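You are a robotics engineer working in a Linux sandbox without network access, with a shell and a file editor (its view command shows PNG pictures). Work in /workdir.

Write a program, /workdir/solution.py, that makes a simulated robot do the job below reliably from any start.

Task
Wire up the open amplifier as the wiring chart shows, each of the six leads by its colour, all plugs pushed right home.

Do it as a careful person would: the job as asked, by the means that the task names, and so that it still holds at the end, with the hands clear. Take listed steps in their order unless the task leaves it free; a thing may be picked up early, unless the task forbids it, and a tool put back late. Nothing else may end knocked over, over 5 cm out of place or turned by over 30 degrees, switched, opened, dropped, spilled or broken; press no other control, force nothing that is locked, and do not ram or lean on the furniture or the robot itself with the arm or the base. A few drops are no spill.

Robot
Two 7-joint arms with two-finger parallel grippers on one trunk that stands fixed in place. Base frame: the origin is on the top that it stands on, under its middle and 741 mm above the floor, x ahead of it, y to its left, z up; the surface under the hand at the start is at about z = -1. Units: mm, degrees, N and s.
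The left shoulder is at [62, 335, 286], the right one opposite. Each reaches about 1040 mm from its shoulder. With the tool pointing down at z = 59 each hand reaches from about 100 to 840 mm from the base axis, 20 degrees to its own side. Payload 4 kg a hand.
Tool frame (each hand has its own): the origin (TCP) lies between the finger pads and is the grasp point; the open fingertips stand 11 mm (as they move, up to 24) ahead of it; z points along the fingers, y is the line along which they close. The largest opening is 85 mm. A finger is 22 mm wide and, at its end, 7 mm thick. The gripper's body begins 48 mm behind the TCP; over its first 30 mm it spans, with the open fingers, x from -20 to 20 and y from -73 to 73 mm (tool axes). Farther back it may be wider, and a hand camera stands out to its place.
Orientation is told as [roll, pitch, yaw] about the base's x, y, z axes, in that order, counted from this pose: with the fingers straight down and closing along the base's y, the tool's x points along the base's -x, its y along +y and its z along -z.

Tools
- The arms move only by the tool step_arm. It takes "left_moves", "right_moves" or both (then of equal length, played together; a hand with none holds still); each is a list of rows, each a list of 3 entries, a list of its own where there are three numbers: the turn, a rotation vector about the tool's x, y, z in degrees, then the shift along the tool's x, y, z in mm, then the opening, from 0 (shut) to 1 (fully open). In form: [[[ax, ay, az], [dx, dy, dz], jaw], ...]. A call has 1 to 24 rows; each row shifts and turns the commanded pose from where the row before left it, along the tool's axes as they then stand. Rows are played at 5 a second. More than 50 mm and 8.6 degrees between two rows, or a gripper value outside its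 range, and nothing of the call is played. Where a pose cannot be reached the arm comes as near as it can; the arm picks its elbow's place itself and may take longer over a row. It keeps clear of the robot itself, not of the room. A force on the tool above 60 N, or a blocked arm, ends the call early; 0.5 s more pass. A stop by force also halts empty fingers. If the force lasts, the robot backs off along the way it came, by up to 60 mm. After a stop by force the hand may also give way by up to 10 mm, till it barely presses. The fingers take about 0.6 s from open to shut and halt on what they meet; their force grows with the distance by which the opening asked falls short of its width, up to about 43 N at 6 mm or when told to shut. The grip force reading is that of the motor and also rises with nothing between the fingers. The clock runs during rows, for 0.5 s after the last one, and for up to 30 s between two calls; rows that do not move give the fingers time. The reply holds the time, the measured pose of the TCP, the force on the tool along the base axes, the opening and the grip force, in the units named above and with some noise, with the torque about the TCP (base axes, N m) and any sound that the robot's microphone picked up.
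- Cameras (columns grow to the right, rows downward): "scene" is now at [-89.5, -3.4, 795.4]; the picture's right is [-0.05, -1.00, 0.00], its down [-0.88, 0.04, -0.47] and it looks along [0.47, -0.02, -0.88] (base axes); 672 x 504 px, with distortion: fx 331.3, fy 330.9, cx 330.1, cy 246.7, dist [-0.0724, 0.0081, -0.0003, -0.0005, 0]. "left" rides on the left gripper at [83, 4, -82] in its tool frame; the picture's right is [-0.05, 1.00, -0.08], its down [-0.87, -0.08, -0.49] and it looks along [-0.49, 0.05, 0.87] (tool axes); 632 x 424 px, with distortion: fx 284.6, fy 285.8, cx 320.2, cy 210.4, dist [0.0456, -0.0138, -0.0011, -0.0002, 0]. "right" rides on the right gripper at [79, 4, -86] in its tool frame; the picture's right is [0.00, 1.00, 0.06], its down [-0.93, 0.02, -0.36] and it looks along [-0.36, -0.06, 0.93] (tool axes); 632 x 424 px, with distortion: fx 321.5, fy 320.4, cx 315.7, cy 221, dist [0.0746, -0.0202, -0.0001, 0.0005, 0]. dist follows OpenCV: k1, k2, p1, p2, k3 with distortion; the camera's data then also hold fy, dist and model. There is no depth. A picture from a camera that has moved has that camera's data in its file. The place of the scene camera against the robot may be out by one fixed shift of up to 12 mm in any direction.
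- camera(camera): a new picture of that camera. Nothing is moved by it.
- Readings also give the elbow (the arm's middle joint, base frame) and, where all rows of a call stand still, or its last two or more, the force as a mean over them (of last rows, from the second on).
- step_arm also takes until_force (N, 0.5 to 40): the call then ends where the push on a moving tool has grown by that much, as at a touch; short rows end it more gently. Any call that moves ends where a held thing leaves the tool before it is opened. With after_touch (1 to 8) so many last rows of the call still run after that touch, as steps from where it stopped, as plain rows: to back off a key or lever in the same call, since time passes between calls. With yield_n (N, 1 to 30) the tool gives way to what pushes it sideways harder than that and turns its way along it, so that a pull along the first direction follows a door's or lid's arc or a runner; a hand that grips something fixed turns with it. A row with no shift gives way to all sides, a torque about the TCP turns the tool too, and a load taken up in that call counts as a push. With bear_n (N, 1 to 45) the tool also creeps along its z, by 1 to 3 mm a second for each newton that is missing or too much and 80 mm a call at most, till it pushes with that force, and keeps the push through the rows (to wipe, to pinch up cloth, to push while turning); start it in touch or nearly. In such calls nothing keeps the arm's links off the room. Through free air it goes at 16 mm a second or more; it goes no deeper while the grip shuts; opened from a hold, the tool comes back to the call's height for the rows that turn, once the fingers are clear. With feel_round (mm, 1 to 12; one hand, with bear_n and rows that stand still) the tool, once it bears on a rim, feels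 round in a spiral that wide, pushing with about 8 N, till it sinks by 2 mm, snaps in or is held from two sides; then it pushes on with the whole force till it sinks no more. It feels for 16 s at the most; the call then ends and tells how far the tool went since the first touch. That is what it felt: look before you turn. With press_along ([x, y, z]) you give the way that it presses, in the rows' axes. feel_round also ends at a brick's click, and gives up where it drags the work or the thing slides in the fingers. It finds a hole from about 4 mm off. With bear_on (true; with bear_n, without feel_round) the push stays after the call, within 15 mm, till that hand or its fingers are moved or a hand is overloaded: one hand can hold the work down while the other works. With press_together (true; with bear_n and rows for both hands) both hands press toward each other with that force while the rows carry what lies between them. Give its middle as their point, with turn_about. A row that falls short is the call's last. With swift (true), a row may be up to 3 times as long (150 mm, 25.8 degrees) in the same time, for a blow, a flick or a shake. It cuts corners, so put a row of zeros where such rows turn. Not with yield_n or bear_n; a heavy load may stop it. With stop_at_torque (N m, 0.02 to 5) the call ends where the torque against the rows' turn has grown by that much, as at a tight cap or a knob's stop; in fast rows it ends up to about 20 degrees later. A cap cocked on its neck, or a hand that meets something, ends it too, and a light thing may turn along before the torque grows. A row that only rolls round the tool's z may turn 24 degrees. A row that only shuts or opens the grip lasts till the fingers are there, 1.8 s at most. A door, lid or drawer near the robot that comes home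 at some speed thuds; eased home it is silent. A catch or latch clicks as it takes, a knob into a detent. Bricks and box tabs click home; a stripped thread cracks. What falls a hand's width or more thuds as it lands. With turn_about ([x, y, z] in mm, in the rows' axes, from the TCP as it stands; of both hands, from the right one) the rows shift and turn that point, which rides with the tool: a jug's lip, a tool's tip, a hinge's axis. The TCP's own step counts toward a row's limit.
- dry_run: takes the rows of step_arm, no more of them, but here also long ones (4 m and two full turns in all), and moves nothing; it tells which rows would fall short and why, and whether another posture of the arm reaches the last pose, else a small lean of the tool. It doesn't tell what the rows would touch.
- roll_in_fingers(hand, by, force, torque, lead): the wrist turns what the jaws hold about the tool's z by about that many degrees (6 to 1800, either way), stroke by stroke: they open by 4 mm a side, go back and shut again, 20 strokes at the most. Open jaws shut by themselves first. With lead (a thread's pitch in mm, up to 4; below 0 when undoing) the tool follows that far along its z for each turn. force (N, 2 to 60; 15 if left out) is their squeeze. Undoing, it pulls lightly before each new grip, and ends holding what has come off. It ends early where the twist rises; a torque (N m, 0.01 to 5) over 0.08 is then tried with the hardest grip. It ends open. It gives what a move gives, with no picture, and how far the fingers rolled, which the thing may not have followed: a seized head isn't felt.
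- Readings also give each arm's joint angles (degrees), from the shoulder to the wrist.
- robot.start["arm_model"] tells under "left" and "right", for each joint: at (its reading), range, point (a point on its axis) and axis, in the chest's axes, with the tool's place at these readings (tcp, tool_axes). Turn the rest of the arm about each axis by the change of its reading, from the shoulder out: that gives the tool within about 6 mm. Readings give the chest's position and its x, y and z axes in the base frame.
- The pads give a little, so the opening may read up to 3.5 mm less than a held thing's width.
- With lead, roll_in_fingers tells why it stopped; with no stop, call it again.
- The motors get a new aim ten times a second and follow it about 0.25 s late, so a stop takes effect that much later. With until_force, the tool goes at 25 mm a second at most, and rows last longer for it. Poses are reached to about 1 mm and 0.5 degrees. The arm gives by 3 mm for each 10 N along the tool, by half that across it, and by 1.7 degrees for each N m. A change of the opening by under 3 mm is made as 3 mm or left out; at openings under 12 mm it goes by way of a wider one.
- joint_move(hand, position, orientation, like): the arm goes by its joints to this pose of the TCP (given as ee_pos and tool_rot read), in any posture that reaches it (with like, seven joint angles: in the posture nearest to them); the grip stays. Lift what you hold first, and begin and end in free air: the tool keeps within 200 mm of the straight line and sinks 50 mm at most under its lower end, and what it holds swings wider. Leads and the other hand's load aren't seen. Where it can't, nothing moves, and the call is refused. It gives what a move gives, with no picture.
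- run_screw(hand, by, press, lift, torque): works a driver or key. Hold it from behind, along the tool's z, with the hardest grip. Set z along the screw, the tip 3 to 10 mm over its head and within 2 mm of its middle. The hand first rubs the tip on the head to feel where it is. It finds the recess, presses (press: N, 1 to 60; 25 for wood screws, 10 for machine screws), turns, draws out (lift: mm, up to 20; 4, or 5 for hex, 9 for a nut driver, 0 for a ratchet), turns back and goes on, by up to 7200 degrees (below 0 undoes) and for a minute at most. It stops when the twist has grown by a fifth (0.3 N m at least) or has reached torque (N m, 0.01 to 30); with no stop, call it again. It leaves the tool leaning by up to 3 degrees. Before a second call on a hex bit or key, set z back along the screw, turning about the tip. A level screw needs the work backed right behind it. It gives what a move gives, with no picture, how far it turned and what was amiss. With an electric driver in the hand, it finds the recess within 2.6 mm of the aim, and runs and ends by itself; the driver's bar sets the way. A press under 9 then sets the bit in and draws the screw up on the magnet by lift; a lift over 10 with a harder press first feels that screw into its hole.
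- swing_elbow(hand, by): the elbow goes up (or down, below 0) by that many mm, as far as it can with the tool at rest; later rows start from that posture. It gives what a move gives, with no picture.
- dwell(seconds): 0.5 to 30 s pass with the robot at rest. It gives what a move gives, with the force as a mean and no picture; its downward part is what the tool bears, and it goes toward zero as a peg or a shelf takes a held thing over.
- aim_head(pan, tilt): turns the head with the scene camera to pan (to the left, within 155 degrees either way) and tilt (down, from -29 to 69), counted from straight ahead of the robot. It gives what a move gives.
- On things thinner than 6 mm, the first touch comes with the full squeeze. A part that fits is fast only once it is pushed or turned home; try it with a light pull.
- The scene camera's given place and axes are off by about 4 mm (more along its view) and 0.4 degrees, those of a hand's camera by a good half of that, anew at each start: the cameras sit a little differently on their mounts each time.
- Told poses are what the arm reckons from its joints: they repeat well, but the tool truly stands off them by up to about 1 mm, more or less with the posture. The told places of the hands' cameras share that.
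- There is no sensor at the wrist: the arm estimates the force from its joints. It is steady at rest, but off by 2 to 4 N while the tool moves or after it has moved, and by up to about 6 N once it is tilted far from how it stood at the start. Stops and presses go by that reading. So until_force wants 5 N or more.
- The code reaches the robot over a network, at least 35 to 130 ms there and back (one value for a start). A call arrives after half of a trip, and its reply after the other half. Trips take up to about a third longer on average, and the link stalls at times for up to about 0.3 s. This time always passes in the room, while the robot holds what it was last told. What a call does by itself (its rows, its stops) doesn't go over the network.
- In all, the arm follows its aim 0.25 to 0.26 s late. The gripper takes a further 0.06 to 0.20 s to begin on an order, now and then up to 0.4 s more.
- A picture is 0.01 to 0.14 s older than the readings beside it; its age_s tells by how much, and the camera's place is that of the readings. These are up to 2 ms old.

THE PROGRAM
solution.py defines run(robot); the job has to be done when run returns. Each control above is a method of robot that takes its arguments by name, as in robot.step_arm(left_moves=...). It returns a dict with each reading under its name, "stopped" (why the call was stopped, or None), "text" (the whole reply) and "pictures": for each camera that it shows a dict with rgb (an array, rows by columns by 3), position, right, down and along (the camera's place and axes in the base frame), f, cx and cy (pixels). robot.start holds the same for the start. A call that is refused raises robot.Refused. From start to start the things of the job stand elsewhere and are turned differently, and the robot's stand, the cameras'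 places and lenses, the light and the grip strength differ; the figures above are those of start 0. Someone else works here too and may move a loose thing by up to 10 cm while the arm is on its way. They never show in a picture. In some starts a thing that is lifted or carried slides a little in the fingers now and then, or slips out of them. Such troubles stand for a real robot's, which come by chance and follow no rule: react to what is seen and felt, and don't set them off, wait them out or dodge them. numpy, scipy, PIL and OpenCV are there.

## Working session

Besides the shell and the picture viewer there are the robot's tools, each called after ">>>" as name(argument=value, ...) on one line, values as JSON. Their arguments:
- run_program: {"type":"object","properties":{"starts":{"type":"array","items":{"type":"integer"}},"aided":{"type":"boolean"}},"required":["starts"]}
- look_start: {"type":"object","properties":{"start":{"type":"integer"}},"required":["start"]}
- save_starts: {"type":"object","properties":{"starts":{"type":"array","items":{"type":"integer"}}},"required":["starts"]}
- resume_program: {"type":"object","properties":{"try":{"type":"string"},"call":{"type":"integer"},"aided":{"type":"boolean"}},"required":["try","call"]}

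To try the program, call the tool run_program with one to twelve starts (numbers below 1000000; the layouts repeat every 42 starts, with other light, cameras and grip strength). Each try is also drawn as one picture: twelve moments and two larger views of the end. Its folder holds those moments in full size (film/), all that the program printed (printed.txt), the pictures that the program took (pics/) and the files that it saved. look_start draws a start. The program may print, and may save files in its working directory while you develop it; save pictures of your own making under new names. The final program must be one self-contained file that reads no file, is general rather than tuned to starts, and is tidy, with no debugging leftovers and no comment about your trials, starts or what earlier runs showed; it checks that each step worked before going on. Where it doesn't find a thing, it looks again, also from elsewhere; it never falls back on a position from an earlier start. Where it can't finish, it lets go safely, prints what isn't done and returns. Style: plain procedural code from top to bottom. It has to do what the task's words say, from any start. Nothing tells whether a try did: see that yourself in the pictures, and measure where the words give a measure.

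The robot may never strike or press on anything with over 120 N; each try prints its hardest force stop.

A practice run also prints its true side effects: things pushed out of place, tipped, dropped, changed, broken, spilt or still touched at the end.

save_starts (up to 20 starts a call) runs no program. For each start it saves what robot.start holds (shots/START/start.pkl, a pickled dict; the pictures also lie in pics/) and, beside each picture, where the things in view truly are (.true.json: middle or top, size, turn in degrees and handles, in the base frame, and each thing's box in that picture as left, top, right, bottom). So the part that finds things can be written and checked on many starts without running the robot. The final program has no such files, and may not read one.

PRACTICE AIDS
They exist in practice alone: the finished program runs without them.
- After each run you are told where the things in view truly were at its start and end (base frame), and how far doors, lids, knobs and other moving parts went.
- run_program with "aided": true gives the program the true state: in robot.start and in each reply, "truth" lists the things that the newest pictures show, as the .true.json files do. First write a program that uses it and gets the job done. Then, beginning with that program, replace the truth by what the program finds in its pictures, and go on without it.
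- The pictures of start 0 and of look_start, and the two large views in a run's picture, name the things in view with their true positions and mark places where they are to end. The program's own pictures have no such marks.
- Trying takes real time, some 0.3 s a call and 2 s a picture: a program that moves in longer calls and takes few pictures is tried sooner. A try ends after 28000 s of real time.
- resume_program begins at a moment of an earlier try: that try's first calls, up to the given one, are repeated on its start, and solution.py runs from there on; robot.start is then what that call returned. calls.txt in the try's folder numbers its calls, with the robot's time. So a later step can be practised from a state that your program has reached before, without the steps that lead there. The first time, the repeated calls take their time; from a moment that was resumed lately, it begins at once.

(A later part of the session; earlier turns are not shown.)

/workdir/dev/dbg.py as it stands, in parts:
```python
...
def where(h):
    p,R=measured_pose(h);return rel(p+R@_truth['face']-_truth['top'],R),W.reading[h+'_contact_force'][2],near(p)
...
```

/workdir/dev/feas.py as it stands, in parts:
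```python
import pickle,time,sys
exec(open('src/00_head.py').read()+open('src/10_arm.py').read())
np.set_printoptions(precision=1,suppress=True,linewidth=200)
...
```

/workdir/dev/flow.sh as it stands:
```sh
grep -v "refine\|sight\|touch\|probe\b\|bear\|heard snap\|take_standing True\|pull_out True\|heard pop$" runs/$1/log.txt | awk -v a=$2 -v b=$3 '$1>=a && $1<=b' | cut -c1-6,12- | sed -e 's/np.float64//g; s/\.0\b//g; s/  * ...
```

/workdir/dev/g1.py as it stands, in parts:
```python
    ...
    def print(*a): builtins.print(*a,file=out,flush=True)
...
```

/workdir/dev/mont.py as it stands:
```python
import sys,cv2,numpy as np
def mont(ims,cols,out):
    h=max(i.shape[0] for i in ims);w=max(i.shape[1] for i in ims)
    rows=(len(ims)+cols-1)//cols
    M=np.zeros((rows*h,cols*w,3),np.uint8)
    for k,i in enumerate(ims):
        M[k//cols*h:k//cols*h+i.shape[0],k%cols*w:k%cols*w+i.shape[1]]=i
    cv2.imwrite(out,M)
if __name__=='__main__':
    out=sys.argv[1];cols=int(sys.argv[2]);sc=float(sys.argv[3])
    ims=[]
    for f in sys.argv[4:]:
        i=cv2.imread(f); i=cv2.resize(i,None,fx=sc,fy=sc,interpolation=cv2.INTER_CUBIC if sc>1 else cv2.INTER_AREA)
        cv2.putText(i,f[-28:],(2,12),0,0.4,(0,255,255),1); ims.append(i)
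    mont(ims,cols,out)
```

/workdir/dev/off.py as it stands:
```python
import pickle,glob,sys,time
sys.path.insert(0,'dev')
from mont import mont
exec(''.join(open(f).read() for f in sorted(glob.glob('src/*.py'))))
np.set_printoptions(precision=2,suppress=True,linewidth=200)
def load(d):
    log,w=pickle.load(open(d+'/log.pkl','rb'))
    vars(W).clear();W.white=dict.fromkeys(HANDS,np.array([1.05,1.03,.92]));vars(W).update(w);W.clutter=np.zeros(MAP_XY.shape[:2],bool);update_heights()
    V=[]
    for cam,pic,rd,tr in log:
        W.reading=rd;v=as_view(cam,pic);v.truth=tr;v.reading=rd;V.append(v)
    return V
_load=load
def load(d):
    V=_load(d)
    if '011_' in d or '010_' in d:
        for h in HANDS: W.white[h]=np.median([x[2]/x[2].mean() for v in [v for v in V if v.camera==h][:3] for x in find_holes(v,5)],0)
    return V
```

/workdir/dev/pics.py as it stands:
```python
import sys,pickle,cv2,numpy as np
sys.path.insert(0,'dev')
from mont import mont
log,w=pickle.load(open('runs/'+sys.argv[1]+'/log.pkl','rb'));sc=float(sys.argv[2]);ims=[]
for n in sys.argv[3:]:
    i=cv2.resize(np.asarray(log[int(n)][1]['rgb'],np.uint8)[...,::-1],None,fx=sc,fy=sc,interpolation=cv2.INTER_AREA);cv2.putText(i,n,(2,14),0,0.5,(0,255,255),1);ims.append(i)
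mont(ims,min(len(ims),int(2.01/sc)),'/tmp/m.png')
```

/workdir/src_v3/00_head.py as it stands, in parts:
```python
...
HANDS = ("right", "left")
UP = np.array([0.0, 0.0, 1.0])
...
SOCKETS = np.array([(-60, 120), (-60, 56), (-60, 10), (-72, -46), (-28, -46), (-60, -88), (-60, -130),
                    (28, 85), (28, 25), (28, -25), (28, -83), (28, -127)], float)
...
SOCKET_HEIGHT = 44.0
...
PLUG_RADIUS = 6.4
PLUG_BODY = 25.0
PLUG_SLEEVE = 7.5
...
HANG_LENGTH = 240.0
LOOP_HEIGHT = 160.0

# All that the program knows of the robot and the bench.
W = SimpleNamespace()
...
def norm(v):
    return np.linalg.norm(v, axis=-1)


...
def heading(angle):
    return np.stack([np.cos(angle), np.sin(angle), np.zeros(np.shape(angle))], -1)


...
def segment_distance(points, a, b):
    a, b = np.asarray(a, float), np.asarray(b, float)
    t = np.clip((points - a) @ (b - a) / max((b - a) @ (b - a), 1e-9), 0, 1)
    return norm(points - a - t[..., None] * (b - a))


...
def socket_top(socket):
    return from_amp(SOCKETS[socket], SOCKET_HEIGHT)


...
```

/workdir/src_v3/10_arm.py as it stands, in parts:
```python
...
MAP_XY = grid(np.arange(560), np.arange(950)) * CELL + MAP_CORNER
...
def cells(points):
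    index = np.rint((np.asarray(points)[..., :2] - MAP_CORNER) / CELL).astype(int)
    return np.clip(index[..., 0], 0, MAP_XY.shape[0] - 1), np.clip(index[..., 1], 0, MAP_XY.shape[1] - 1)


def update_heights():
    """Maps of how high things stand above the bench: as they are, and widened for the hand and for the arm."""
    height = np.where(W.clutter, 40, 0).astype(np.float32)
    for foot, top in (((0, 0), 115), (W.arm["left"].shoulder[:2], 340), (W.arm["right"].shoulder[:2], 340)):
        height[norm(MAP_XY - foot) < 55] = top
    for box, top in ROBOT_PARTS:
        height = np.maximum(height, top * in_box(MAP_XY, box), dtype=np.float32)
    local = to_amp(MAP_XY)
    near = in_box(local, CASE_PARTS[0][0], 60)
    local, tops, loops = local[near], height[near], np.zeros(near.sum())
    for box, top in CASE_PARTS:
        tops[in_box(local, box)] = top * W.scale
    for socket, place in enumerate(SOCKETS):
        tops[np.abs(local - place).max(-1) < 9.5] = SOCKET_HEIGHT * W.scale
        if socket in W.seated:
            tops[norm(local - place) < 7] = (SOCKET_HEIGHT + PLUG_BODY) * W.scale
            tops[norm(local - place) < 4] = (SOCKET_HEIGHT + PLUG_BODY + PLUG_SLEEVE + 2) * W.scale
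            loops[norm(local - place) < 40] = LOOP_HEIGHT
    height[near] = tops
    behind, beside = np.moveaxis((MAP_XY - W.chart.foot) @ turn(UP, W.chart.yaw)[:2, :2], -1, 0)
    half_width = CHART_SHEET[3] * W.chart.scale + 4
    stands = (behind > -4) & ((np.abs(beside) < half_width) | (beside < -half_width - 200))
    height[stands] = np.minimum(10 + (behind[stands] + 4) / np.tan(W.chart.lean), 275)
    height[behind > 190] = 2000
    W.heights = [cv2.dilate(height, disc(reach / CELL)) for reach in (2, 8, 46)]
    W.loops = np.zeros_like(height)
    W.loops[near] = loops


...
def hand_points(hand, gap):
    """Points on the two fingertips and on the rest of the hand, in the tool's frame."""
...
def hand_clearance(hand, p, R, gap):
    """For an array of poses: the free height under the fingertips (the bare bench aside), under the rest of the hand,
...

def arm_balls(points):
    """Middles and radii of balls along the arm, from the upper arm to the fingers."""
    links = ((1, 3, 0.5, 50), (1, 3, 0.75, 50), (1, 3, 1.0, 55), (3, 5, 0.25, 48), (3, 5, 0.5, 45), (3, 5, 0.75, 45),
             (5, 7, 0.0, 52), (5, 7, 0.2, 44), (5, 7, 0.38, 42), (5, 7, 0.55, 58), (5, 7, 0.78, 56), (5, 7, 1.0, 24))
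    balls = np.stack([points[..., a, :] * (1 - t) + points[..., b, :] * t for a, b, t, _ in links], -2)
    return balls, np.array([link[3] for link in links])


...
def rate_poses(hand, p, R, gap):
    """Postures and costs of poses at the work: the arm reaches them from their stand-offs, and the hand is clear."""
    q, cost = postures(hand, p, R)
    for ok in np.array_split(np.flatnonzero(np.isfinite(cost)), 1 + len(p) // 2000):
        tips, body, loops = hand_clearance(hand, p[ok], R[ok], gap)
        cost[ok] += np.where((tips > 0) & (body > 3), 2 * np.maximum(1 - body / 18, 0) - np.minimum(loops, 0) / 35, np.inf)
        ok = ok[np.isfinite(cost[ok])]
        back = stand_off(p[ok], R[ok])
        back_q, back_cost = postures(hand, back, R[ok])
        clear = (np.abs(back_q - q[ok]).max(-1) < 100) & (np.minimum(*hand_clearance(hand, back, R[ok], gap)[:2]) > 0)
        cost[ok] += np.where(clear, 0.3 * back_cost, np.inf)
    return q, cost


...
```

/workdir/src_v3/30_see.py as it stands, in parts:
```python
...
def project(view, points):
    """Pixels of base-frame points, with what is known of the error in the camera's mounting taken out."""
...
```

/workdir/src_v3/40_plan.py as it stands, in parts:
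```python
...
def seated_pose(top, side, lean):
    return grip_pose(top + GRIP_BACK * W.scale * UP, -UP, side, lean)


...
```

```bash
cd /workdir && ls runs/021_start43 runs/021_start43/film && cat runs/024_start42/log.txt | cut -c1-170 && sh dev/flow.sh 021_start43 0 2000 170 | head -90
```

```text
runs/021_start43:
calls.txt
film
film.png
log.pkl
log.txt
pics
printed.txt
solution.py

runs/021_start43/film:
00_0s.png
01_53s.png
02_93s.png
03_149s.png
04_190s.png
05_271s.png
06_354s.png
07_495s.png
08_616s.png
09_854s.png
10_971s.png
11_1070s.png
  148    3  [-0. -0.  0.] rot [0. 0. 0.] F [0.6 1.5 2.9] [393.0, 124.0, 64.0] 1
  156   13  [-0.6 -0.1 -4. ] rot [-0.1 -0.6 -0.1] F [ 1.5 -1.  13.7] [394.0, 124.0, 60.0] 5
  162   23  [ 2.   0.  -4.6] rot [-0.2 -1.  -0.3] F [-3.6  0.2 11. ] [392.0, 123.0, 60.0] 1
  163   24 0 [ 2.4 -0.  -4.7] rot [-0.3 -0.9 -0.2] F [-2.6  0.4 12.1] [391.0, 123.0, 60.0] 2
  164   25 1 [ 2.3 -0.  -4.7] rot [-0.3 -1.  -0.1] F [-2.2  0.2 13.9] [391.0, 123.0, 59.0] 2
  164   27   heard snap
  165   27 2 [ 2.8 -0.2 -7.7] rot [-0.2 -0.9 -0.2] F [-2.4  0.4 11.6] [391.0, 123.0, 57.0] 3
  165   27 END {}
 96 study True [370.1 -16.5] 1.18 -2.78 1.070 [([-0.1, 0.7, -1.4]), ([-1.1, -1.4, 2.9])] {'white': 3, 'yellow': 2, 'red': 2, 'green': 2, 'blue': 2, 'purple': 2}
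 96 pick None
 114 find yellow True #14 ['[149. 113. 4.] h-51 t0 s1.80', '[243. 176. 4.] h-28 t0 s1.79'] [([151, 111, 3], 90), ([245, 175, 3], 90)]
 114 pick None
 114 move ('right', '[149. 113. 4.] h-51 t0 s1.80', 'back 12 lean 0 flip -1 cost 6.6', ([157.3, 177.3, 22. ]))
 140 take_up [-13. -0. 18.] tip 1.23 ([151, 111, 3], 90) call 43
 164 find yellow True #17 ['[261. 177. 4.] h-74 t0 s1.80', '[166. 191. 4.] h-134 t0 s1.80'] [([166, 189, 3], 90), ([261, 175, 3], 90)]
 164 pick None
 164 move ('right', '[166. 191. 4.] h-134 t0 s1.80', 'back 12 lean 25 flip -1 cost 5.4', ([235.6, 278.5, 24.4]))
 179 take_up [-7.3 -0. 25. ] tip 0.44 ([166, 189, 3], 90) call 64
 205 find yellow True #21 ['[228. 284. 4.] h152 t0 s1.80', '[271. 182. 4.] h-132 t0 s1.79'] [([228, 283, 3], 90), ([271, 180, 3], 90)]
 205 pick ('right', '[228. 284. 4.] h152 t0 s1.80', 'lean 55 gap 22 cost 5.9 onward 5.1 sock 7')
 224 take_up [ 6.4 -0. 35.2] tip -0.68 ([228, 284, 3], 90) call 85
 224 route sock 7 side -170 way (84, 256) [ 68. 39. -0. 116. 81. 30. 47.] 5.1 rank 0/6
 250 PUSH 7 True right probes 1 shoulder 0 lean 55 tip -0.68 call 107
 271 find yellow True #27 ['[438. 260. 7.] h77 t11 s1.80'] [([399, 75, 56], 4), ([437, 260, 6], 77)]
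 271 pick ('right', '[438. 260. 7.] h77 t11 s1.80', 'lean 40 gap 22 cost 1.5 onward 0.5 sock 8')
 283 take_up [ 9.8 0. 33. ] tip 5.27 ([437, 260, 6], 77) call 125
 283 route sock 8 side -69 way False [ 13. 49. 0. 108. -66. 56. -27.] 0.5 rank 0/11
 306 PUSH 8 True right probes 1 shoulder 0 lean 40 tip 5.27 call 146
 316 pick ('right', '[ 278. -316. 4.] h112 t0 s1.79', 'lean 45 gap 22 cost 5 onward 3 sock 4')
 335 find red True #34 ['[ 215. -304. 4.] h83 t0 s1.80', '[ 279. -315. 4.] h112 t0 s1.80'] [([215, -304, 3], 90), ([278, -315, 3], 90)]
 335 pick ('right', '[ 279. -315. 4.] h112 t0 s1.80', 'lean 45 gap 22 cost 5 onward 3 sock 4')
 360 take_up [ 8.4 0. 33. ] tip -0.2 ([278, -315, 3], 90) call 166
 360 route sock 4 side -30 way (-167, 256) [ 17. 51. 0. 94. -33. 73. -26.] 3 rank 0/15
 401 PUSH 4 True right probes 1 shoulder 1 lean 45 tip -0.2 call 203
 424 find red True #40 ['[162. -88. 4.] h155 t0 s1.80'] [([161, -89, 4], 89), ([340, -66, 56], 4)]
 424 pick ('right', '[162. -88. 4.] h155 t0 s1.80', 'lean 40 gap 22 cost 4.4 onward 0.5 sock 9')
 449 take_up [10.8 -0. 32.8] tip 0.15 ([161, -88, 3], 89) call 225
 449 route sock 9 side -50 way False [ 10. 54. 0. 93. -45. 71. -30.] 0.5 rank 0/5
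 472 PUSH 9 True right probes 1 shoulder 0 lean 40 tip 0.15 call 245
 481 pick ('right', '[ 326. -240. 4.] h142 t0 s1.79', 'lean 55 gap 22 cost 4.3 onward 2.5 sock 2')
 495 find green True #46 ['[ 316. -287. 4.] h134 t0 s1.80', '[ 327. -240. 4.] h147 t0 s1.79'] [([312, -285, 3], 90), ([323, -240, 3], 90)]
 495 pick ('right', '[ 327. -240. 4.] h147 t0 s1.79', 'lean 55 gap 22 cost 3.8 onward 2.1 sock 2')
 519 take_up [ 5.1 0. 34.5] tip -0.14 ([322, -240, 3], 90) call 264
 519 route sock 2 side 100 way (-144, 256) [68. 52. -0. 82. 18. 77. 23.] 2.1 rank 0/23
 545 PUSH 2 True right probes 1 shoulder 0 lean 55 tip -0.14 call 286
 566 find green True #52 ['[ 203. -137. 9.] h-149 t24 s1.80'] [([200, -138, 8], 66), ([305, -8, 53], 1)]
 566 pick ('left', '[ 203. -137. 9.] h-149 t24 s1.80', 'lean 45 gap 22 cost 1.5 onward 0.2 sock 3')
 591 take_up [ 9.1 0. 34. ] tip 9.13 ([200, -138, 8], 66) call 310
 591 route sock 3 side -160 way False [ 89. 49. -0. 100. 50. 61. 34.] 0.2 rank 0/4
 612 PUSH 3 True left probes 1 shoulder 0 lean 45 tip 9.13 call 331
 621 pick ('left', '[580. 244. 4.] h-75 t0 s1.80', 'lean 55 gap 22 cost 7.3 onward 6.1 sock 5')
 631 find blue True #58 ['[476. 263. 4.] h-130 t0 s1.80', '[579. 246. 4.] h-73 t0 s1.80'] [([476, 262, 3], 90), ([581, 246, 3], 90)]
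 631 pick ('left', '[579. 246. 4.] h-73 t0 s1.80', 'lean 55 gap 22 cost 7.3 onward 6.1 sock 5')
 653 take_up [ 5.1 0. 36. ] tip 0.93 ([580, 246, 3], 90) call 349
 653 route sock 5 side -10 way (-167, 256) [ 47. 62. -0. 57. -20. 90. -32.] 6.1 rank 0/20
 684 PUSH 5 True left probes 1 shoulder 0 lean 55 tip 0.93 call 372
 706 find blue True #64 ['[ 150. -101. 6.] h-157 t9 s1.80'] [([150, -103, 5], 81), ([307, -113, 56], 1)]
 706 pick ('right', '[ 150. -101. 6.] h-157 t9 s1.80', 'lean 35 gap 22 cost 4.5 onward 0 sock 10')
 726 take_up [10.4 0. 32.2] tip 5.24 ([150, -103, 5], 81) call 396
 726 route sock 10 side -80 way False [ -6. 50. -0. 117. -66. 59. -14.] 0 rank 0/6
 754 PUSH 10 True right probes 1 shoulder 0 lean 35 tip 5.24 call 418
 763 pick ('left', '[368. 198. 4.] h-75 t0 s1.75', 'lean 55 gap 22 cost 7.9 onward 4.9 sock 1')
 781 find white True #70 ['[437. 224. 4.] h-47 t0 s1.80', '[371. 198. 4.] h-73 t0 s1.79'] [([372, 196, 3], 90), ([440, 222, 3], 90)]
 781 pick ('left', '[371. 198. 4.] h-73 t0 s1.79', 'lean 55 gap 22 cost 8 onward 4.9 sock 1')
 797 take_up [ 4.8 0. 35.4] tip 0.72 ([372, 196, 3], 90) call 437
 797 route sock 1 side -10 way (144, 256) [ 36. 50. 0. 86. -15. 77. -19.] 4.9 rank 0/35
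 829 PUSH 1 True left probes 1 shoulder 0 lean 55 tip 0.72 call 461
 854 find white True #76 ['[168. 81. 5.] h124 t5 s1.78'] [([304, 42, 53], 1), ([168, 83, 4], 84)]
 854 pick ('left', '[168. 81. 5.] h124 t5 s1.78', 'lean 35 gap 22 cost 2.9 onward 0 sock 0')
 869 take_up [11.1 0. 32.4] tip 3.71 ([168, 83, 4], 84) call 479
 869 route sock 0 side 70 way False [ -6. 49. -0. 127. -61. 57. -4.] 0 rank 0/6
 902 PUSH 0 True left probes 2 shoulder 0 lean 35 tip 3.71 call 507
 922 pick ('right', '[ 566. -290. 4.] h82 t0 s1.80', 'lean 35 gap 22 cost 6.1 onward 5.1 sock 11')
 932 find purple True #83 ['[ 474. -233. 4.] h85 t0 s1.80', '[ 566. -290. 4.] h80 t0 s1.80'] []
 932 pick ('right', '[ 566. -290. 4.] h80 t0 s1.80', 'lean 40 gap 22 cost 5.9 onward 4.9 sock 11')
 944 take_up [10.6 0. 31.7] tip -0.7 None call 529
 944 route sock 11 side -69 way (-131, 256) [ -8. 49. 0. 109. -49. 63. -22.] 4.9 rank 0/17
 971 PUSH 11 True right probes 1 shoulder 0 lean 40 tip -0.7 call 550
 1002 find purple True #90 ['[ 297. -248. 9.] h-96 t22 s1.80'] []
 1002 pick ('right', '[ 297. -248. 9.] h-96 t22 s1.80', 'lean 35 gap 22 cost 4.1 onward 0.9 sock 6')
 1030 take_up [10.5 -0. 31.8] tip 9.76 None call 575
 1030 route sock 6 side -80 way False [-18. 49. -0. 132. -63. 55. 1.] 0.9 rank 0/5
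 1054 PUSH 6 True right probes 1 shoulder 0 lean 35 tip 9.76 call 597
 1070 END {7: 'yellow', 8: 'yellow', 4: 'red', 9: 'red', 2: 'green', 3: 'green', 5: 'blue', 10: 'blue', 1: 'white', 0: 'white', 11: 'purple', 6: 'purple'}
```

View /workdir/start0/pics/000_scene.png

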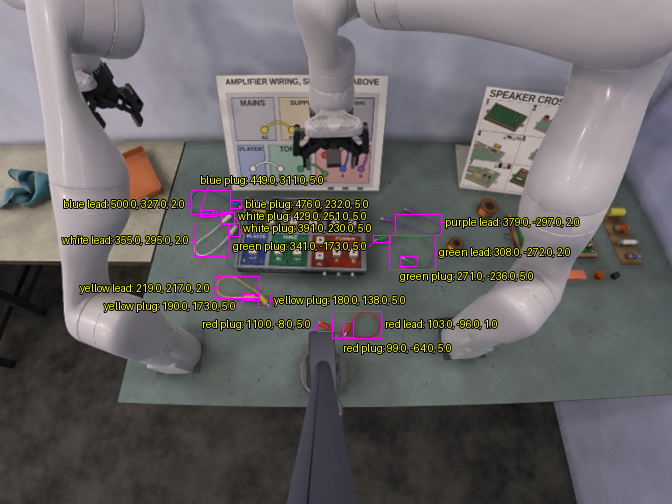

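```bash
cd /workdir && python - <<'E'
import cv2
i=cv2.imread('runs/021_start43/film.png');print(i.shape)
h=i.shape[0]
cv2.imwrite('/tmp/a.png',i[int(h*0.55):])
E
```

```text
(1000, 1280, 3)
```

View /tmp/a.png

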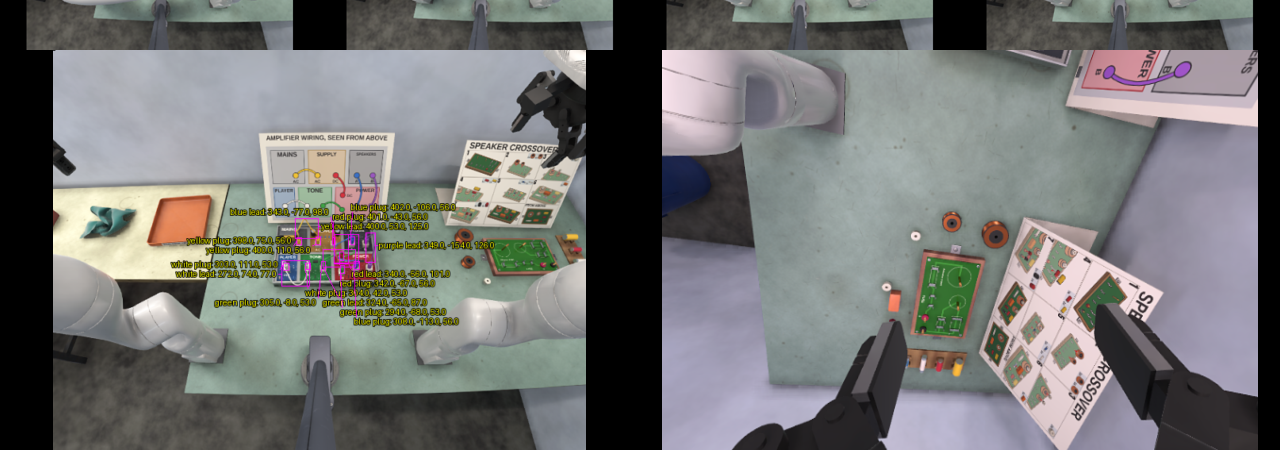

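```bash
cd /workdir && python - <<'E'
import pickle
log,w=pickle.load(open('runs/021_start43/log.pkl','rb'));print(len(log))
print([t for t in log[-1][3] if 'lead' in t['name']])
E
python dev/pics.py 021_start43 1.0 81 95
```

```text
95
[{'name': 'yellow lead', 'centre': [400.0, 53.0, 125.0], 'corners': [[380.0, 72.0, 144.0], [400.0, 11.0, 77.0], [400.0, 11.0, 77.0], [404.0, 82.0, 109.0]], 'top_z': 165.0}, {'name': 'red lead', 'centre': [340.0, -56.0, 101.0], 'corners': [[297.0, -59.0, 97.0], [308.0, -83.0, 83.0], [400.0, -43.0, 77.0], [400.0, -43.0, 77.0]], 'top_z': 123.0}, {'name': 'white lead', 'centre': [272.0, 74.0, 77.0], 'corners': [[241.0, 87.0, 77.0], [247.0, 56.0, 52.0], [304.0, 42.0, 77.0], [302.0, 114.0, 96.0]], 'top_z': 96.0}, {'name': 'green lead', 'centre': [324.0, -65.0, 87.0], 'corners': [[305.0, -8.0, 81.0], [343.0, -108.0, 82.0], [354.0, -100.0, 76.0], [305.0, -8.0, 77.0]], 'top_z': 103.0}, {'name': 'blue lead', 'centre': [343.0, -77.0, 98.0], 'corners': [[311.0, -49.0, 105.0], [307.0, -113.0, 85.0], [404.0, -105.0, 93.0], [359.0, -50.0, 98.0]], 'top_z': 105.0}, {'name': 'purple lead', 'centre': [349.0, -154.0, 126.0], 'corners': [[308.0, -156.0, 77.0], [308.0, -156.0, 77.0], [403.0, -152.0, 77.0], [401.0, -148.0, 96.0]], 'top_z': 168.0}]Traceback (most recent call last):
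  File "/workdir/dev/pics.py", line 6, in <module>
    i=cv2.resize(np.asarray(log[int(n)][1]['rgb'],np.uint8)[...,::-1],None,fx=sc,fy=sc,interpolation=cv2.INTER_AREA);cv2.putText(i,n,(2,14),0,0.5,(0,255,255),1);ims.append(i)
                            ~~~^^^^^^^^
IndexError: list index out of range
```

View /tmp/m.png

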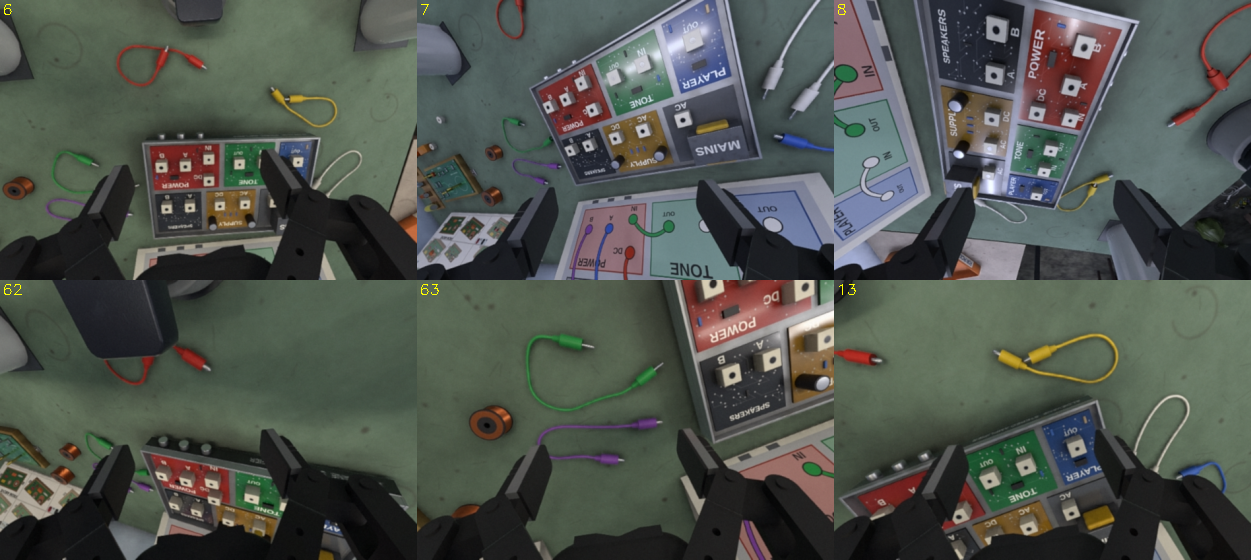

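```bash
cd /workdir && python dev/pics.py 021_start43 1.0 81 94 86 92
```

```text
(no output)
```

View /tmp/m.png

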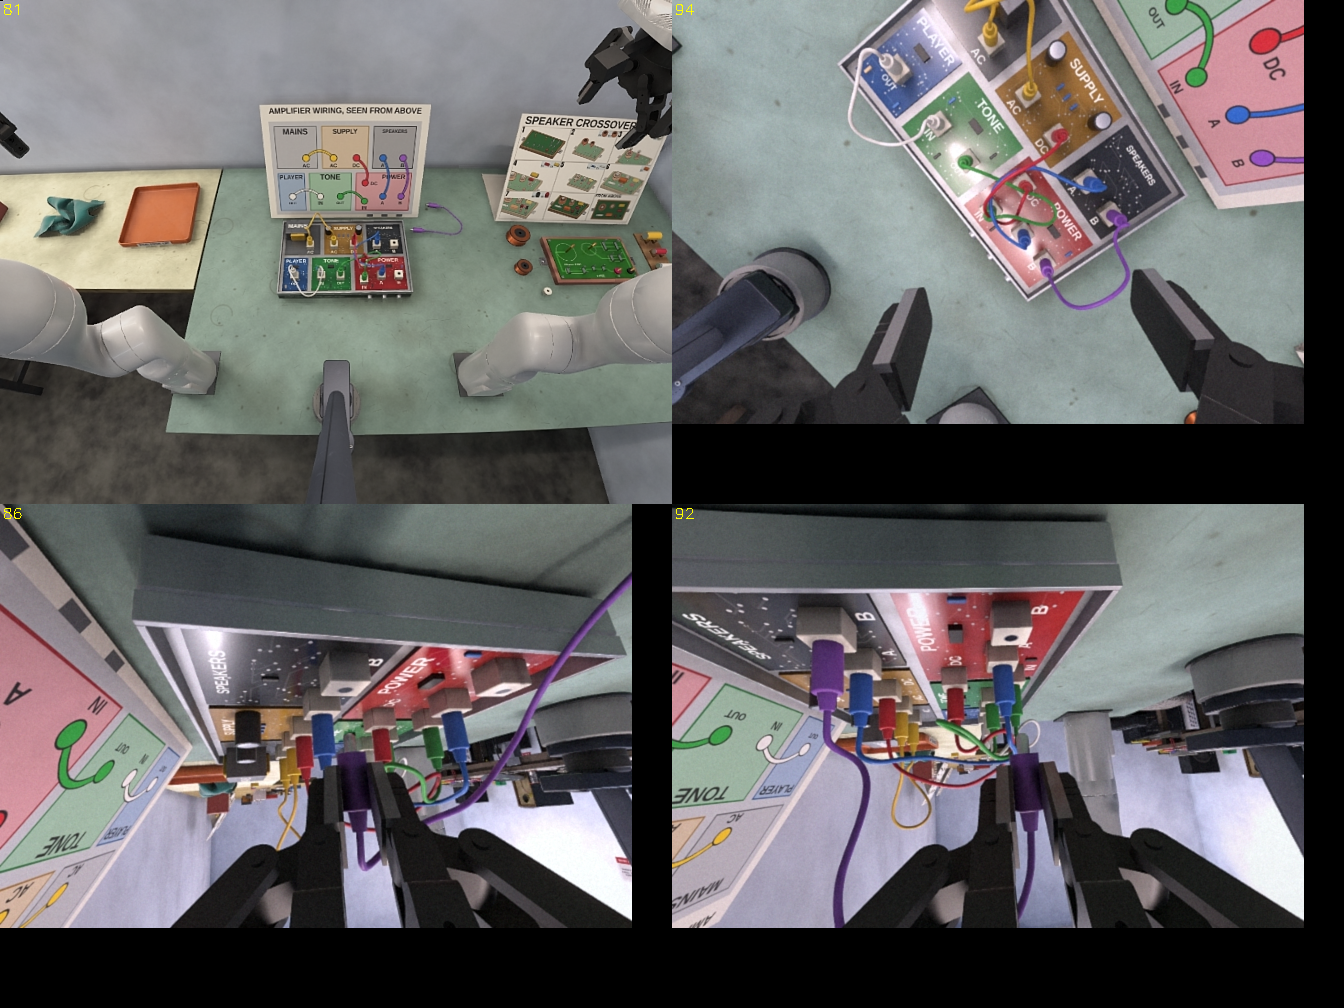

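```bash
cd /workdir && grep -n -B14 "PUSH 9 " runs/021_start47/log.txt | cut -c1-170 | tail -24; cat > dev/t17.py <<'E'
exec(open('dev/off.py').read())
log,w=pickle.load(open('runs/021_start47/log.pkl','rb'));vars(W).update(w)
last=None
for i,(c,pic,rd,tr) in enumerate(log):
    for t in tr or []:
        if t['name']=='red plug' and norm(np.array(t['centre'][:2])-socket_top(9)[:2])<15 and t['centre']!=last: last=t['centre'];print(i,rd['time'],t['centre'],t['tilt'])
F=[]
for d in glob.glob('runs/021*'):
    log,w=pickle.load(open(d+'/log.pkl','rb'))
    f=np.array([rd[c+'_contact_force'] for c,pic,rd,tr in log if c in HANDS]);print(d[-2:],np.percentile(norm(f),[50,90,97,100]).round(1))
E
python dev/t17.py
```

```text
160- 1046 1224 find red True #90 ['[180. -56.   4.] h-127 t0 s1.80'] [([343.0, -21.0, 56.0], 1), ([179.0, -57.0, 5.0], 90)]
161- 1046 1224   pick ('right', '[180. -56.   4.] h-127 t0 s1.80', 'lean 40 gap 22 cost 5.1 onward 0.5 sock 9')
162- 1054 1228     refine #91 (array([ 0.1, -0.5]), 0)
163- 1059 1232   take_up [ 8.6 -0.  33.1] back 19.3 gap 13.7 33.9 tip z 1.45 ([179.0, -57.0, 5.0], 90) call 607
164- 1059 1232   route sock 9 side -59 way False [ 13.  52.   0.  99. -55.  63. -31.] 0.5 rank 0/8
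165- 1074 1254     sight #92 [-1.3  0.3 -0.2] [1, 2, 3, 5, 7, 8, 9, 10]
166- 1075 1256     sight #93 [-1.1  0.6 -0.4] [3, 5, 8, 9, 10]
167- 1080 1263     touch 16 [0.8 3.8 9.6] 5.4 ([400.0, -5.0, 66.0], 1)
168- 1083 1268     probe [-0.2 -0.   7.9] 3.8 ([403.0, -2.0, 64.0], 1)
169- 1092 1280     bear 19 None peak 21.1 [-2.6 -0.  -3. ] 8.4 ([402.0, -1.0, 60.0], 6)
170: 1092 1280   PUSH 9 False right probes 1 shoulder 0 lean 40.0 tip 1.45 err (array([ 1.4, -0.4,  4. ]), 1, 6) call 632
171- 1116 1321   pick ('left', '[180. -56.   4.] h-127 t0 s1.80', 'lean 40 gap 22 cost 6.0 onward 0.4 sock 9')
172- 1137 1336 find red True #97 ['[182. -53.   6.] h-166 t7 s1.80'] [([343.0, -21.0, 56.0], 0), ([181.0, -52.0, 6.0], 83)]
173- 1137 1336   pick ('left', '[182. -53.   6.] h-166 t7 s1.80', 'lean 40 gap 22 cost 4.4 onward 0.4 sock 9')
174- 1147 1342     refine #98 (array([ 0.7, -0.1]), 0)
175- 1152 1346   take_up [ 8.4 -0.  33.1] back 19.3 gap 13.7 33.8 tip z 4.37 ([181.0, -53.0, 6.0], 83) call 659
176- 1152 1346   route sock 9 side 40 way False [ 17.  58.  -0.  80. -41.  78. -35.] 0.4 rank 0/3
177- 1160 1363     sight #99 [ 0.6 -0.1 -0.5] [1, 2, 3, 6, 8, 9, 10, 11]
178- 1161 1368     sight #100 [ 0.8  0.  -0.3] [8, 9, 10]
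179- 1165 1375     touch 16 [0.4 4.9 9.6] 9.7 ([406.0, -7.0, 66.0], 1)
180- 1168 1381     probe [-0.3  0.3  8.1] 9.3 ([403.0, -4.0, 65.0], 1)
181- 1176 1393   heard snap
182- 1177 1393     bear 19 12.6 peak 25.9 [ 0.9  0.  -6. ] 9.1 ([403.0, -3.0, 58.0], 2)
183: 1177 1393   PUSH 9 True left probes 1 shoulder 0 lean 40.0 tip 4.37 err (array([-0.6,  0.8,  7. ]), 1, 2) call 683
92 1073.8 [408.0, -12.0, 119.0] 1
93 1075.0 [402.0, -2.0, 88.0] 1
99 1159.6 [410.0, 3.0, 118.0] 1
100 1160.8 [402.0, -4.0, 88.0] 1
101 1186.0 [403.0, -3.0, 58.0] 2
43 [2.6 3.6 5.  6.8]
51 [1.6 2.5 3.8 4.4]
47 [2.9 4.4 5.1 5.5]
53 [ 2.3  3.9 17.1 34.7]
45 [2.4 3.8 4.2 5.3]
44 [ 2.3  3.7  4.4 12.8]
46 [2.1 4.3 5.6 6.5]
48 [ 2.6  4.7  5.7 14.3]
49 [2.1 3.2 3.9 4.3]
42 [2.4 3.5 4.7 7. ]
50 [1.5 2.9 3.8 4.5]
52 [1.8 2.8 3.4 4. ]
```

```bash
cd /workdir && cat > dev/t18.py <<'E'
exec(open('dev/off.py').read())
V=load('runs/021_start47')
ims=[]
for i in (99,100,101,len(V)-1):
    v=V[i];u=project(v,socket_top(9)+10*UP).astype(int)
    im=cv2.getRectSubPix(v.rgb.astype(np.uint8)[...,::-1].copy(),(160,160),tuple(map(float,u)));im=cv2.resize(im,None,fx=2.2,fy=2.2,interpolation=cv2.INTER_CUBIC);cv2.putText(im,str(i),(2,14),0,0.5,(0,255,255),1);ims.append(im)
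mont(ims,4,'/tmp/m.png')
E
python dev/t18.py
```

```text
(no output)
```

View /tmp/m.png

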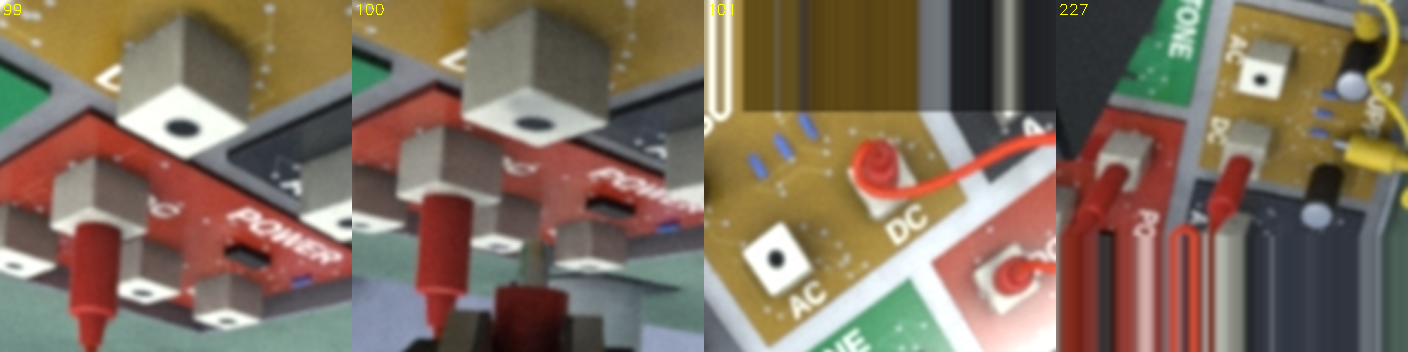

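```bash
cd /workdir && cat > dev/t17.py <<'E'
exec(open('dev/off.py').read())
for d in sorted(sys.argv[1:]):
    log,w=pickle.load(open(d+'/log.pkl','rb'));vars(W).update(w)
    seq={}
    for i,(c,pic,rd,tr) in enumerate(log):
        for t in tr or []:
            if t['name'].endswith('plug') and t.get('tilt',90)<12 and 45<t['centre'][2]-W.bench<70:
                key=next((k for k in seq if k[0]==t['name'][:3] and norm(np.array(k[1:])-t['centre'][:2])<15),(t['name'][:3],*map(int,t['centre'][:2])))
                s=seq.setdefault(key,[]);z=round(t['centre'][2]-W.bench-44*W.scale,1)
                if not s or s[-1]!=z: s.append(z)
    print(d[-2:],'%.2f'%W.scale,' '.join(k[0]+':'+'>'.join(map(str,v)) for k,v in seq.items()))
E
python dev/t17.py runs/021* runs/017*; sed -n 676,690p runs/021_start47/calls.txt | cut -c1-220
```

```text
t0 1.02 yel:11.9 yel:11.9 red:11.9 red:10.9>11.9 gre:8.9 gre:8.9 blu:11.9 blu:10.9>11.9 whi:8.9 whi:8.9
t1 1.07 red:13.0 red:12.0 gre:9.0 gre:9.0 blu:12.0 blu:12.0 whi:9.0 whi:11.0>12.0 yel:12.0 yel:12.0
t2 1.05 yel:11.5 yel:11.5 red:11.5 red:11.5 gre:8.5 gre:9.5 blu:11.5 blu:11.5 whi:8.5 whi:9.5
t3 1.01 red:10.6 red:10.6 gre:8.6 gre:9.6>10.6 blu:10.6 blu:10.6 whi:8.6 whi:8.6 yel:10.6
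t4 0.95 yel:10.3 yel:10.3 red:10.3 red:10.3 gre:8.3 gre:8.3 blu:10.3 blu:10.3 whi:8.3 whi:8.3 pur:10.3
t5 1.05 yel:11.7 yel:11.7 red:11.7 red:11.7 gre:9.7 gre:9.7 blu:11.7 blu:11.7 whi:9.7 whi:9.7
t6 0.94 red:8.9 red:8.9 gre:7.9>6.9 gre:6.9>7.9>6.9 blu:9.9>8.9>9.9 blu:10.9>8.9 whi:6.9 whi:6.9 yel:9.9>8.9
t7 0.99 yel:11.1 red:12.1 red:11.1 gre:8.1 gre:8.1 blu:10.1 blu:11.1 whi:8.1 whi:8.1
42 1.02 yel:12.1 yel:12.1 gre:9.1 yel:12.1 yel:12.1 gre:10.1 yel:12.1 yel:12.1 gre:11.1>9.1 gre:9.1 blu:12.1 blu:12.1 whi:9.1 whi:9.1 yel:12.1 yel:12.1 whi:9.1 gre:9.1 blu:12.1 blu:12.1
43 1.07 yel:11.7 yel:11.7 red:11.7 red:11.7 gre:8.7 gre:8.7 blu:11.7 blu:11.7 whi:8.7 whi:8.7
44 1.05 yel:11.3 yel:11.3 red:11.3 yel:11.3 yel:11.3 red:12.3 gre:9.3>8.3 gre:9.3 blu:11.3 whi:9.3>8.3 whi:8.3 red:11.3 blu:11.3
45 1.01 yel:10.4 yel:10.4 red:10.4 red:10.4 gre:8.4 gre:8.4 blu:10.4 blu:10.4 whi:8.4 yel:10.4 yel:10.4 red:10.4 red:10.4 gre:8.4 gre:8.4 blu:10.4 blu:10.4 whi:23.4 whi:8.4 whi:8.4
46 0.94 yel:10.2 yel:10.2 red:10.2 red:10.2 gre:8.2 gre:8.2 blu:10.2 blu:10.2 whi:8.2 whi:8.2
47 1.06 yel:11.8 red:11.8 red:13.8 gre:9.8 gre:9.8 blu:11.8 blu:11.8 whi:9.8 whi:9.8
48 0.94 red:10.8 red:10.8 gre:7.8 gre:7.8 blu:10.8 blu:10.8 whi:7.8 whi:8.8 yel:10.8 yel:9.8 yel:10.8 yel:9.8 whi:8.8 whi:7.8 gre:7.8 gre:7.8>8.8 blu:10.8 blu:10.8 red:10.8
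49 1.00 yel:10.8 yel:9.8 red:10.8>9.8 red:9.8 gre:7.8 gre:7.8 blu:10.8>9.8 blu:10.8 whi:7.8 whi:7.8
50 1.08 yel:11.3>12.3 red:11.3 red:11.3 gre:8.3 gre:8.3 blu:11.3 blu:11.3 whi:8.3 whi:8.3 pur:11.3 pur:11.3
51 0.98 yel:9.8 yel:9.8 red:10.8>9.8>10.8 red:9.8 gre:7.8 gre:7.8 blu:10.8 blu:10.8 whi:7.8 whi:7.8
52 1.00 yel:11.1 yel:12.1 red:11.1 red:11.1 gre:9.1 gre:9.1 blu:11.1 blu:11.1 whi:9.1 whi:9.1 pur:11.1
53 0.94 yel:10.4 yel:10.4 red:10.4 red:10.4 gre:8.4 gre:8.4 yel:10.4 yel:10.4 red:11.4 red:11.4 gre:8.4 gre:8.4 yel:20.4 red:21.4 yel:12.4 yel:15.4 red:17.4 red:18.4 gre:17.4>18.4 blu:19.4 yel:15.4 red:17.4 red:18.4 gre:18.4>17.4 blu:19.4 yel:11.4 gre:10.4 blu:10.4 gre:10.4 blu:11.4 yel:11.4 gre:10.4 blu:11.4
676 1171.4 s step_arm
677 1172.2 s step_arm
678 1172.9 s step_arm
679 1173.7 s step_arm
680 1174.4 s step_arm
681 1175.2 s step_arm
682 1175.9 s step_arm
683 1176.7 s step_arm
684 1178.2 s step_arm
685 1178.2 s dry_run
686 1181.0 s step_arm
687 1184.6 s joint_move
688 1186.0 s step_arm
689 1186.0 s camera
690 1194.3 s joint_move
```

```bash
cd /workdir && grep -h "back 39" runs/021*/log.txt runs/017*/log.txt | grep -v "find" | cut -c1-150 | head -24; python - <<'E'
import re
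def sub(f,a,b):
    s=open(f).read();assert s.count(a)==1,(f,a,s.count(a));open(f,'w').write(s.replace(a,b))
f='src/10_arm.py'
sub(f,"""            loops[norm(local - place) < 40] = LOOP_HEIGHT
    height[near] = tops
""","""    for colour in set(W.seated.values()):
        ends = [SOCKETS[socket] for socket in W.seated if W.seated[socket] == colour]
        away = segment_distance(local, ends[0], ends[-1]) / LOOP_RADIUS
        dome = SOCKET_HEIGHT + PLUG_BODY + PLUG_SLEEVE + LOOP_RADIUS * np.sqrt(np.maximum(1 - away ** 2, 0))
        loops = np.maximum(loops, W.scale * dome * (away < 0.2 + 0.3 * len(ends)))
    height[near] = tops
""")
sub('src/00_head.py',"LOOP_HEIGHT = 160.0\n","# The loop of a lead that is plugged in may stand or flop this far from the line between its plugs.\nLOOP_RADIUS = 84.0\n")
sub(f,'''def arm_balls(points):''','''def depth_in_loops(hand, p, R):
    """For an array of poses: how deep the hand is, on the mean, among the loops that it could catch on."""
    body = p[:, None] + hand_points(hand, 2 * PLUG_RADIUS)[1] @ np.swapaxes(R, 1, 2) - W.bench * UP
    return np.maximum(W.loops[cells(body)] - body[..., 2], 0).mean(1)


def arm_balls(points):''')
sub(f,"""        tips, body, loops = hand_clearance(hand, p[ok], R[ok], gap)
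        cost[ok] += np.where((tips > 0) & (body > 3), 2 * np.maximum(1 - body / 18, 0) - np.minimum(loops, 0) / 35, np.inf)
        ok = ok[np.isfinite(cost[ok])]
""","""        tips, body, _ = hand_clearance(hand, p[ok], R[ok], gap)
        cost[ok] += np.where((tips > 0) & (body > 3), 2 * np.maximum(1 - body / 18, 0), np.inf)
        ok = ok[np.isfinite(cost[ok])]
""")
sub(f,"np.where(clear, 0.3 * back_cost, np.inf)","np.where(clear, 0.3 * back_cost + 1.3 * np.sqrt(depth_in_loops(hand, p[ok], R[ok])), np.inf)")
E
cat > dev/t19.py <<'E'
exec(open('dev/off.py').read())
import re
for d in sorted(sys.argv[1:]):
    log,w=pickle.load(open(d+'/log.pkl','rb'));vars(W).update(w);W.clutter=np.zeros(MAP_XY.shape[:2],bool);W.seated={};out=[]
    for l in open(d+'/log.txt'):
        if m:=re.search(r'route sock (\d+) side (-?\d+)',l): s,side=int(m[1]),int(m[2])
        if m:=re.search(r'PUSH (\d+) (\w+) (\w+).*lean (\d+)',l):
            W.seated.pop(s,0);update_heights();p,R=seated_pose(socket_top(s),heading(np.radians(side)),int(m[4]))
            out.append('%d%s:%.1f'%(s,'' if m[2]=='True' else 'x',depth_in_loops(m[3],p[None],R[None])[0]))
            if m[2]=='True': W.seated[s]=next(c for c in W.wiring if s in W.wiring[c])
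    print(d[-2:],*out[:20])
E
python dev/t19.py runs/021*
```

```text
  527  620   move ('right', '[465. 254.   9.] h33 t15 s1.80', 'back 39 lean 25 flip 1 cost 4.7', array([321.2, 237.7,  38.6]))
  551  637   take_up [32.9  0.  37.2] back 39.0 gap 2.3 29.2 tip z 13.1 ([464.0, 254.0, 7.0], 78) call 291
 1112 1278   move ('right', '[162. 230.   5.] h58 t0 s1.80', 'back 39 lean 25 flip -1 cost 8.0', array([191.5, 257.2,  37.2]))
 1132 1292   take_up [-30.5  -0.   39.8] back 39.0 gap 1.9 29.0 tip z 3.67 ([165.0, 232.0, 5.0], 90) call 609
 1438 1685   move ('left', '[422. 289.   5.] h-25 t0 s1.72', 'back 39 lean -25 flip 1 cost 12.1', array([512.9, 330.9,  25.7]))
 1468 1705   take_up FAILED back 39.0 gap 12.2 0.0 tip z 157.47 ([425.0, 288.0, 5.0], 90) call 807
 1510 1742   move ('left', '[438. 298.   5.] h-45 t0 s1.66', 'back 39 lean -25 flip 1 cost 11.8', array([476.3, 331.7,  25.7]))
 1527 1754   take_up [40.7  0.   4.1] back 39.0 gap 1.9 33.9 tip z 1.37 ([440.0, 296.0, 5.0], 90) call 839
 2074 2420   move ('right', '[48. 81.  5.] h-105 t0 s1.71', 'back 39 lean 0 flip -1 cost 14.3', array([135.6, 182.1,  34.1]))
 2101 2449   take_up [-40.1  -0.   20.4] back 39.0 gap 2.3 33.8 tip z 3.28 ([103.0, 93.0, 5.0], 90) call 1193
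 2252 2710   move ('right', '[108. 148.   5.] h139 t0 s1.64', 'back 39 lean 0 flip 1 cost 15.9', array([143.3, 188.5,  33.6]))
 2264 2726   take_up FAILED back 39.0 gap 12.2 0.0 tip z 163.6 ([181.0, 89.0, 53.0], 1) call 1309
 2292 2758   move ('right', '[106. 143.   5.] h131 t0 s1.63', 'back 39 lean 0 flip 1 cost 15.7', array([141.7, 185.1,  33.6]))
 2306 2774   take_up FAILED back 39.0 gap 12.2 0.1 tip z 172.08 ([181.0, 89.0, 53.0], 1) call 1341
 2371 2831   move ('right', '[109. 138.   5.] h126 t0 s1.61', 'back 39 lean 0 flip 1 cost 18.1', array([136.9, 186.8,  36.7]))
 2389 2855   take_up FAILED back 39.0 gap 12.5 0.1 tip z 161.58 ([181.0, 89.0, 53.0], 1) call 1389
 2432 2892   move ('right', '[121. 148.   5.] h117 t0 s1.61', 'back 39 lean 0 flip 1 cost 18.5', array([129.8, 191.1,  33.9]))
 2446 2907   take_up FAILED back 39.0 gap 12.5 0.1 tip z 168.8 ([181.0, 89.0, 53.0], 1) call 1424
 1382 1525   move ('left', '[414. 210.   0.] h-88 t0 s1.74', 'back 39 lean -25 flip 1 cost 9.6', array([491.2, 246.4,  20.6]))
 1409 1543   take_up [42.1 -0.   4.6] back 39.0 gap 1.9 29.3 tip z 2.74 ([410.0, 207.0, 2.0], 100) call 821
 1804 2004   move ('left', '[ 151. -179.    0.] h174 t0 s1.80', 'back 39 lean 0 flip 1 cost 11.5', array([181.2, -95.6,  31.4]))
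 1819 2019   take_up FAILED back 39.0 gap 12.2 0.0 tip z 161.49 ([150.0, -177.0, 0.0], 90) call 1066
  237  243   move ('left', '[467. 241.  -1.] h68 t0 s1.80', 'back 39 lean 25 flip 1 cost 5.2', array([417.8, 203.5,  30.6]))
  258  257   take_up [31.5 -0.  37.6] back 39.0 gap 2.4 32.4 tip z 1.09 ([467.0, 242.0, -2.0], 91) call 116
42 7x:0.0 7x:0.0 7x:0.0 7:0.0 8:0.5 3x:2.2 3:9.2 2x:0.9 2:15.8 5:2.5 10x:0.0 10:3.0 0:6.2 1x:28.4 1:27.5 11:19.2 6:9.4 3:21.1 2x:35.7
43 7:0.0 8:0.0 4:1.6 9:0.6 2:2.6 3:0.8 5:12.0 10:0.0 1:23.7 0:0.1 11:0.5 6:0.5
44 7:0.0 7:0.0 8x:0.0 8:0.0 4:0.7 9x:0.3 2:11.4 3:0.0 10x:9.5 10x:1.5 10x:0.0 10:9.5 1:21.3 0:2.8 11:0.0 6:5.0 9:11.8 5x:15.6 5x:15.6 5:15.6
45 7:0.0 8:0.0 4:0.9 9:0.5 3:7.1 3:7.1 2:0.6 5:11.3 10:0.0 1:21.1 0:0.2 0x:4.6 1:16.4 11:1.5 6:3.1 0:0.0
46 7:0.0 8:0.0 4:0.6 9:0.5 3:2.4 2:0.6 5:6.9 10:0.2 1:17.5 0:0.0 11:0.3 6x:0.3 6:3.3
47 7:0.0 8x:0.0 8x:0.0 8x:0.0 8x:0.0 7:0.0 7:0.0 7x:0.0 4x:0.0 4:0.0 9x:0.0 9:0.0 3:6.1 2:0.4 5:12.5 10:0.1 1:0.7 0x:0.0 0x:0.0 0x:0.0
48 4:0.0 9x:0.0 4:0.0 9x:0.0 2:0.0 2:0.0 3:4.2 10:0.0 5:0.0 1x:0.6 1x:6.4 1:4.8 0:0.0 11x:0.3 11:0.3 11:0.3 6:0.3 7:13.4 8:5.0 4x:15.9
49 7:0.0 8:0.0 4x:1.1 4:6.8 9:0.2 3:10.7 2:26.4 5:9.1 10:8.4 5:4.2 1:28.1 0x:6.4 0:0.0 11:7.3 6:1.6
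50 8:0.0 8:0.0 8:0.0 8:0.0 8:0.0 8:0.0 8:0.0 8:0.0 4:5.2 9:16.1 2:6.0 3:9.4 5:0.6 10x:0.0 10:0.0 1:0.1 0:0.0 6:0.5 6:1.6 11:0.5
51 7:0.0 8x:0.0 8:0.0 4:0.6 4:0.6 4:1.6 9:0.0 2:4.7 3:0.6 10:21.1 5:0.2 1:30.5 0:0.0 11x:0.3 11x:0.6 11x:19.1 6:9.6 11:0.0
52 8:0.0 7:5.5 4:0.0 9:0.5 2x:21.4 2x:22.4 2:21.3 3x:0.0 3:0.0 5:0.9 10:0.0 0:15.4 1:28.6 6:1.1 11:0.0
53 7:0.0 8x:0.0 8:0.1 4:0.0 9:1.5 2:0.0 3:1.2 5x:11.4 5:20.0 0x:1.8 1x:12.9 1x:15.9 0x:2.0 1x:9.0 0x:8.7 11x:4.3 6x:19.4 11x:0.2 6x:19.6 6x:12.8
```

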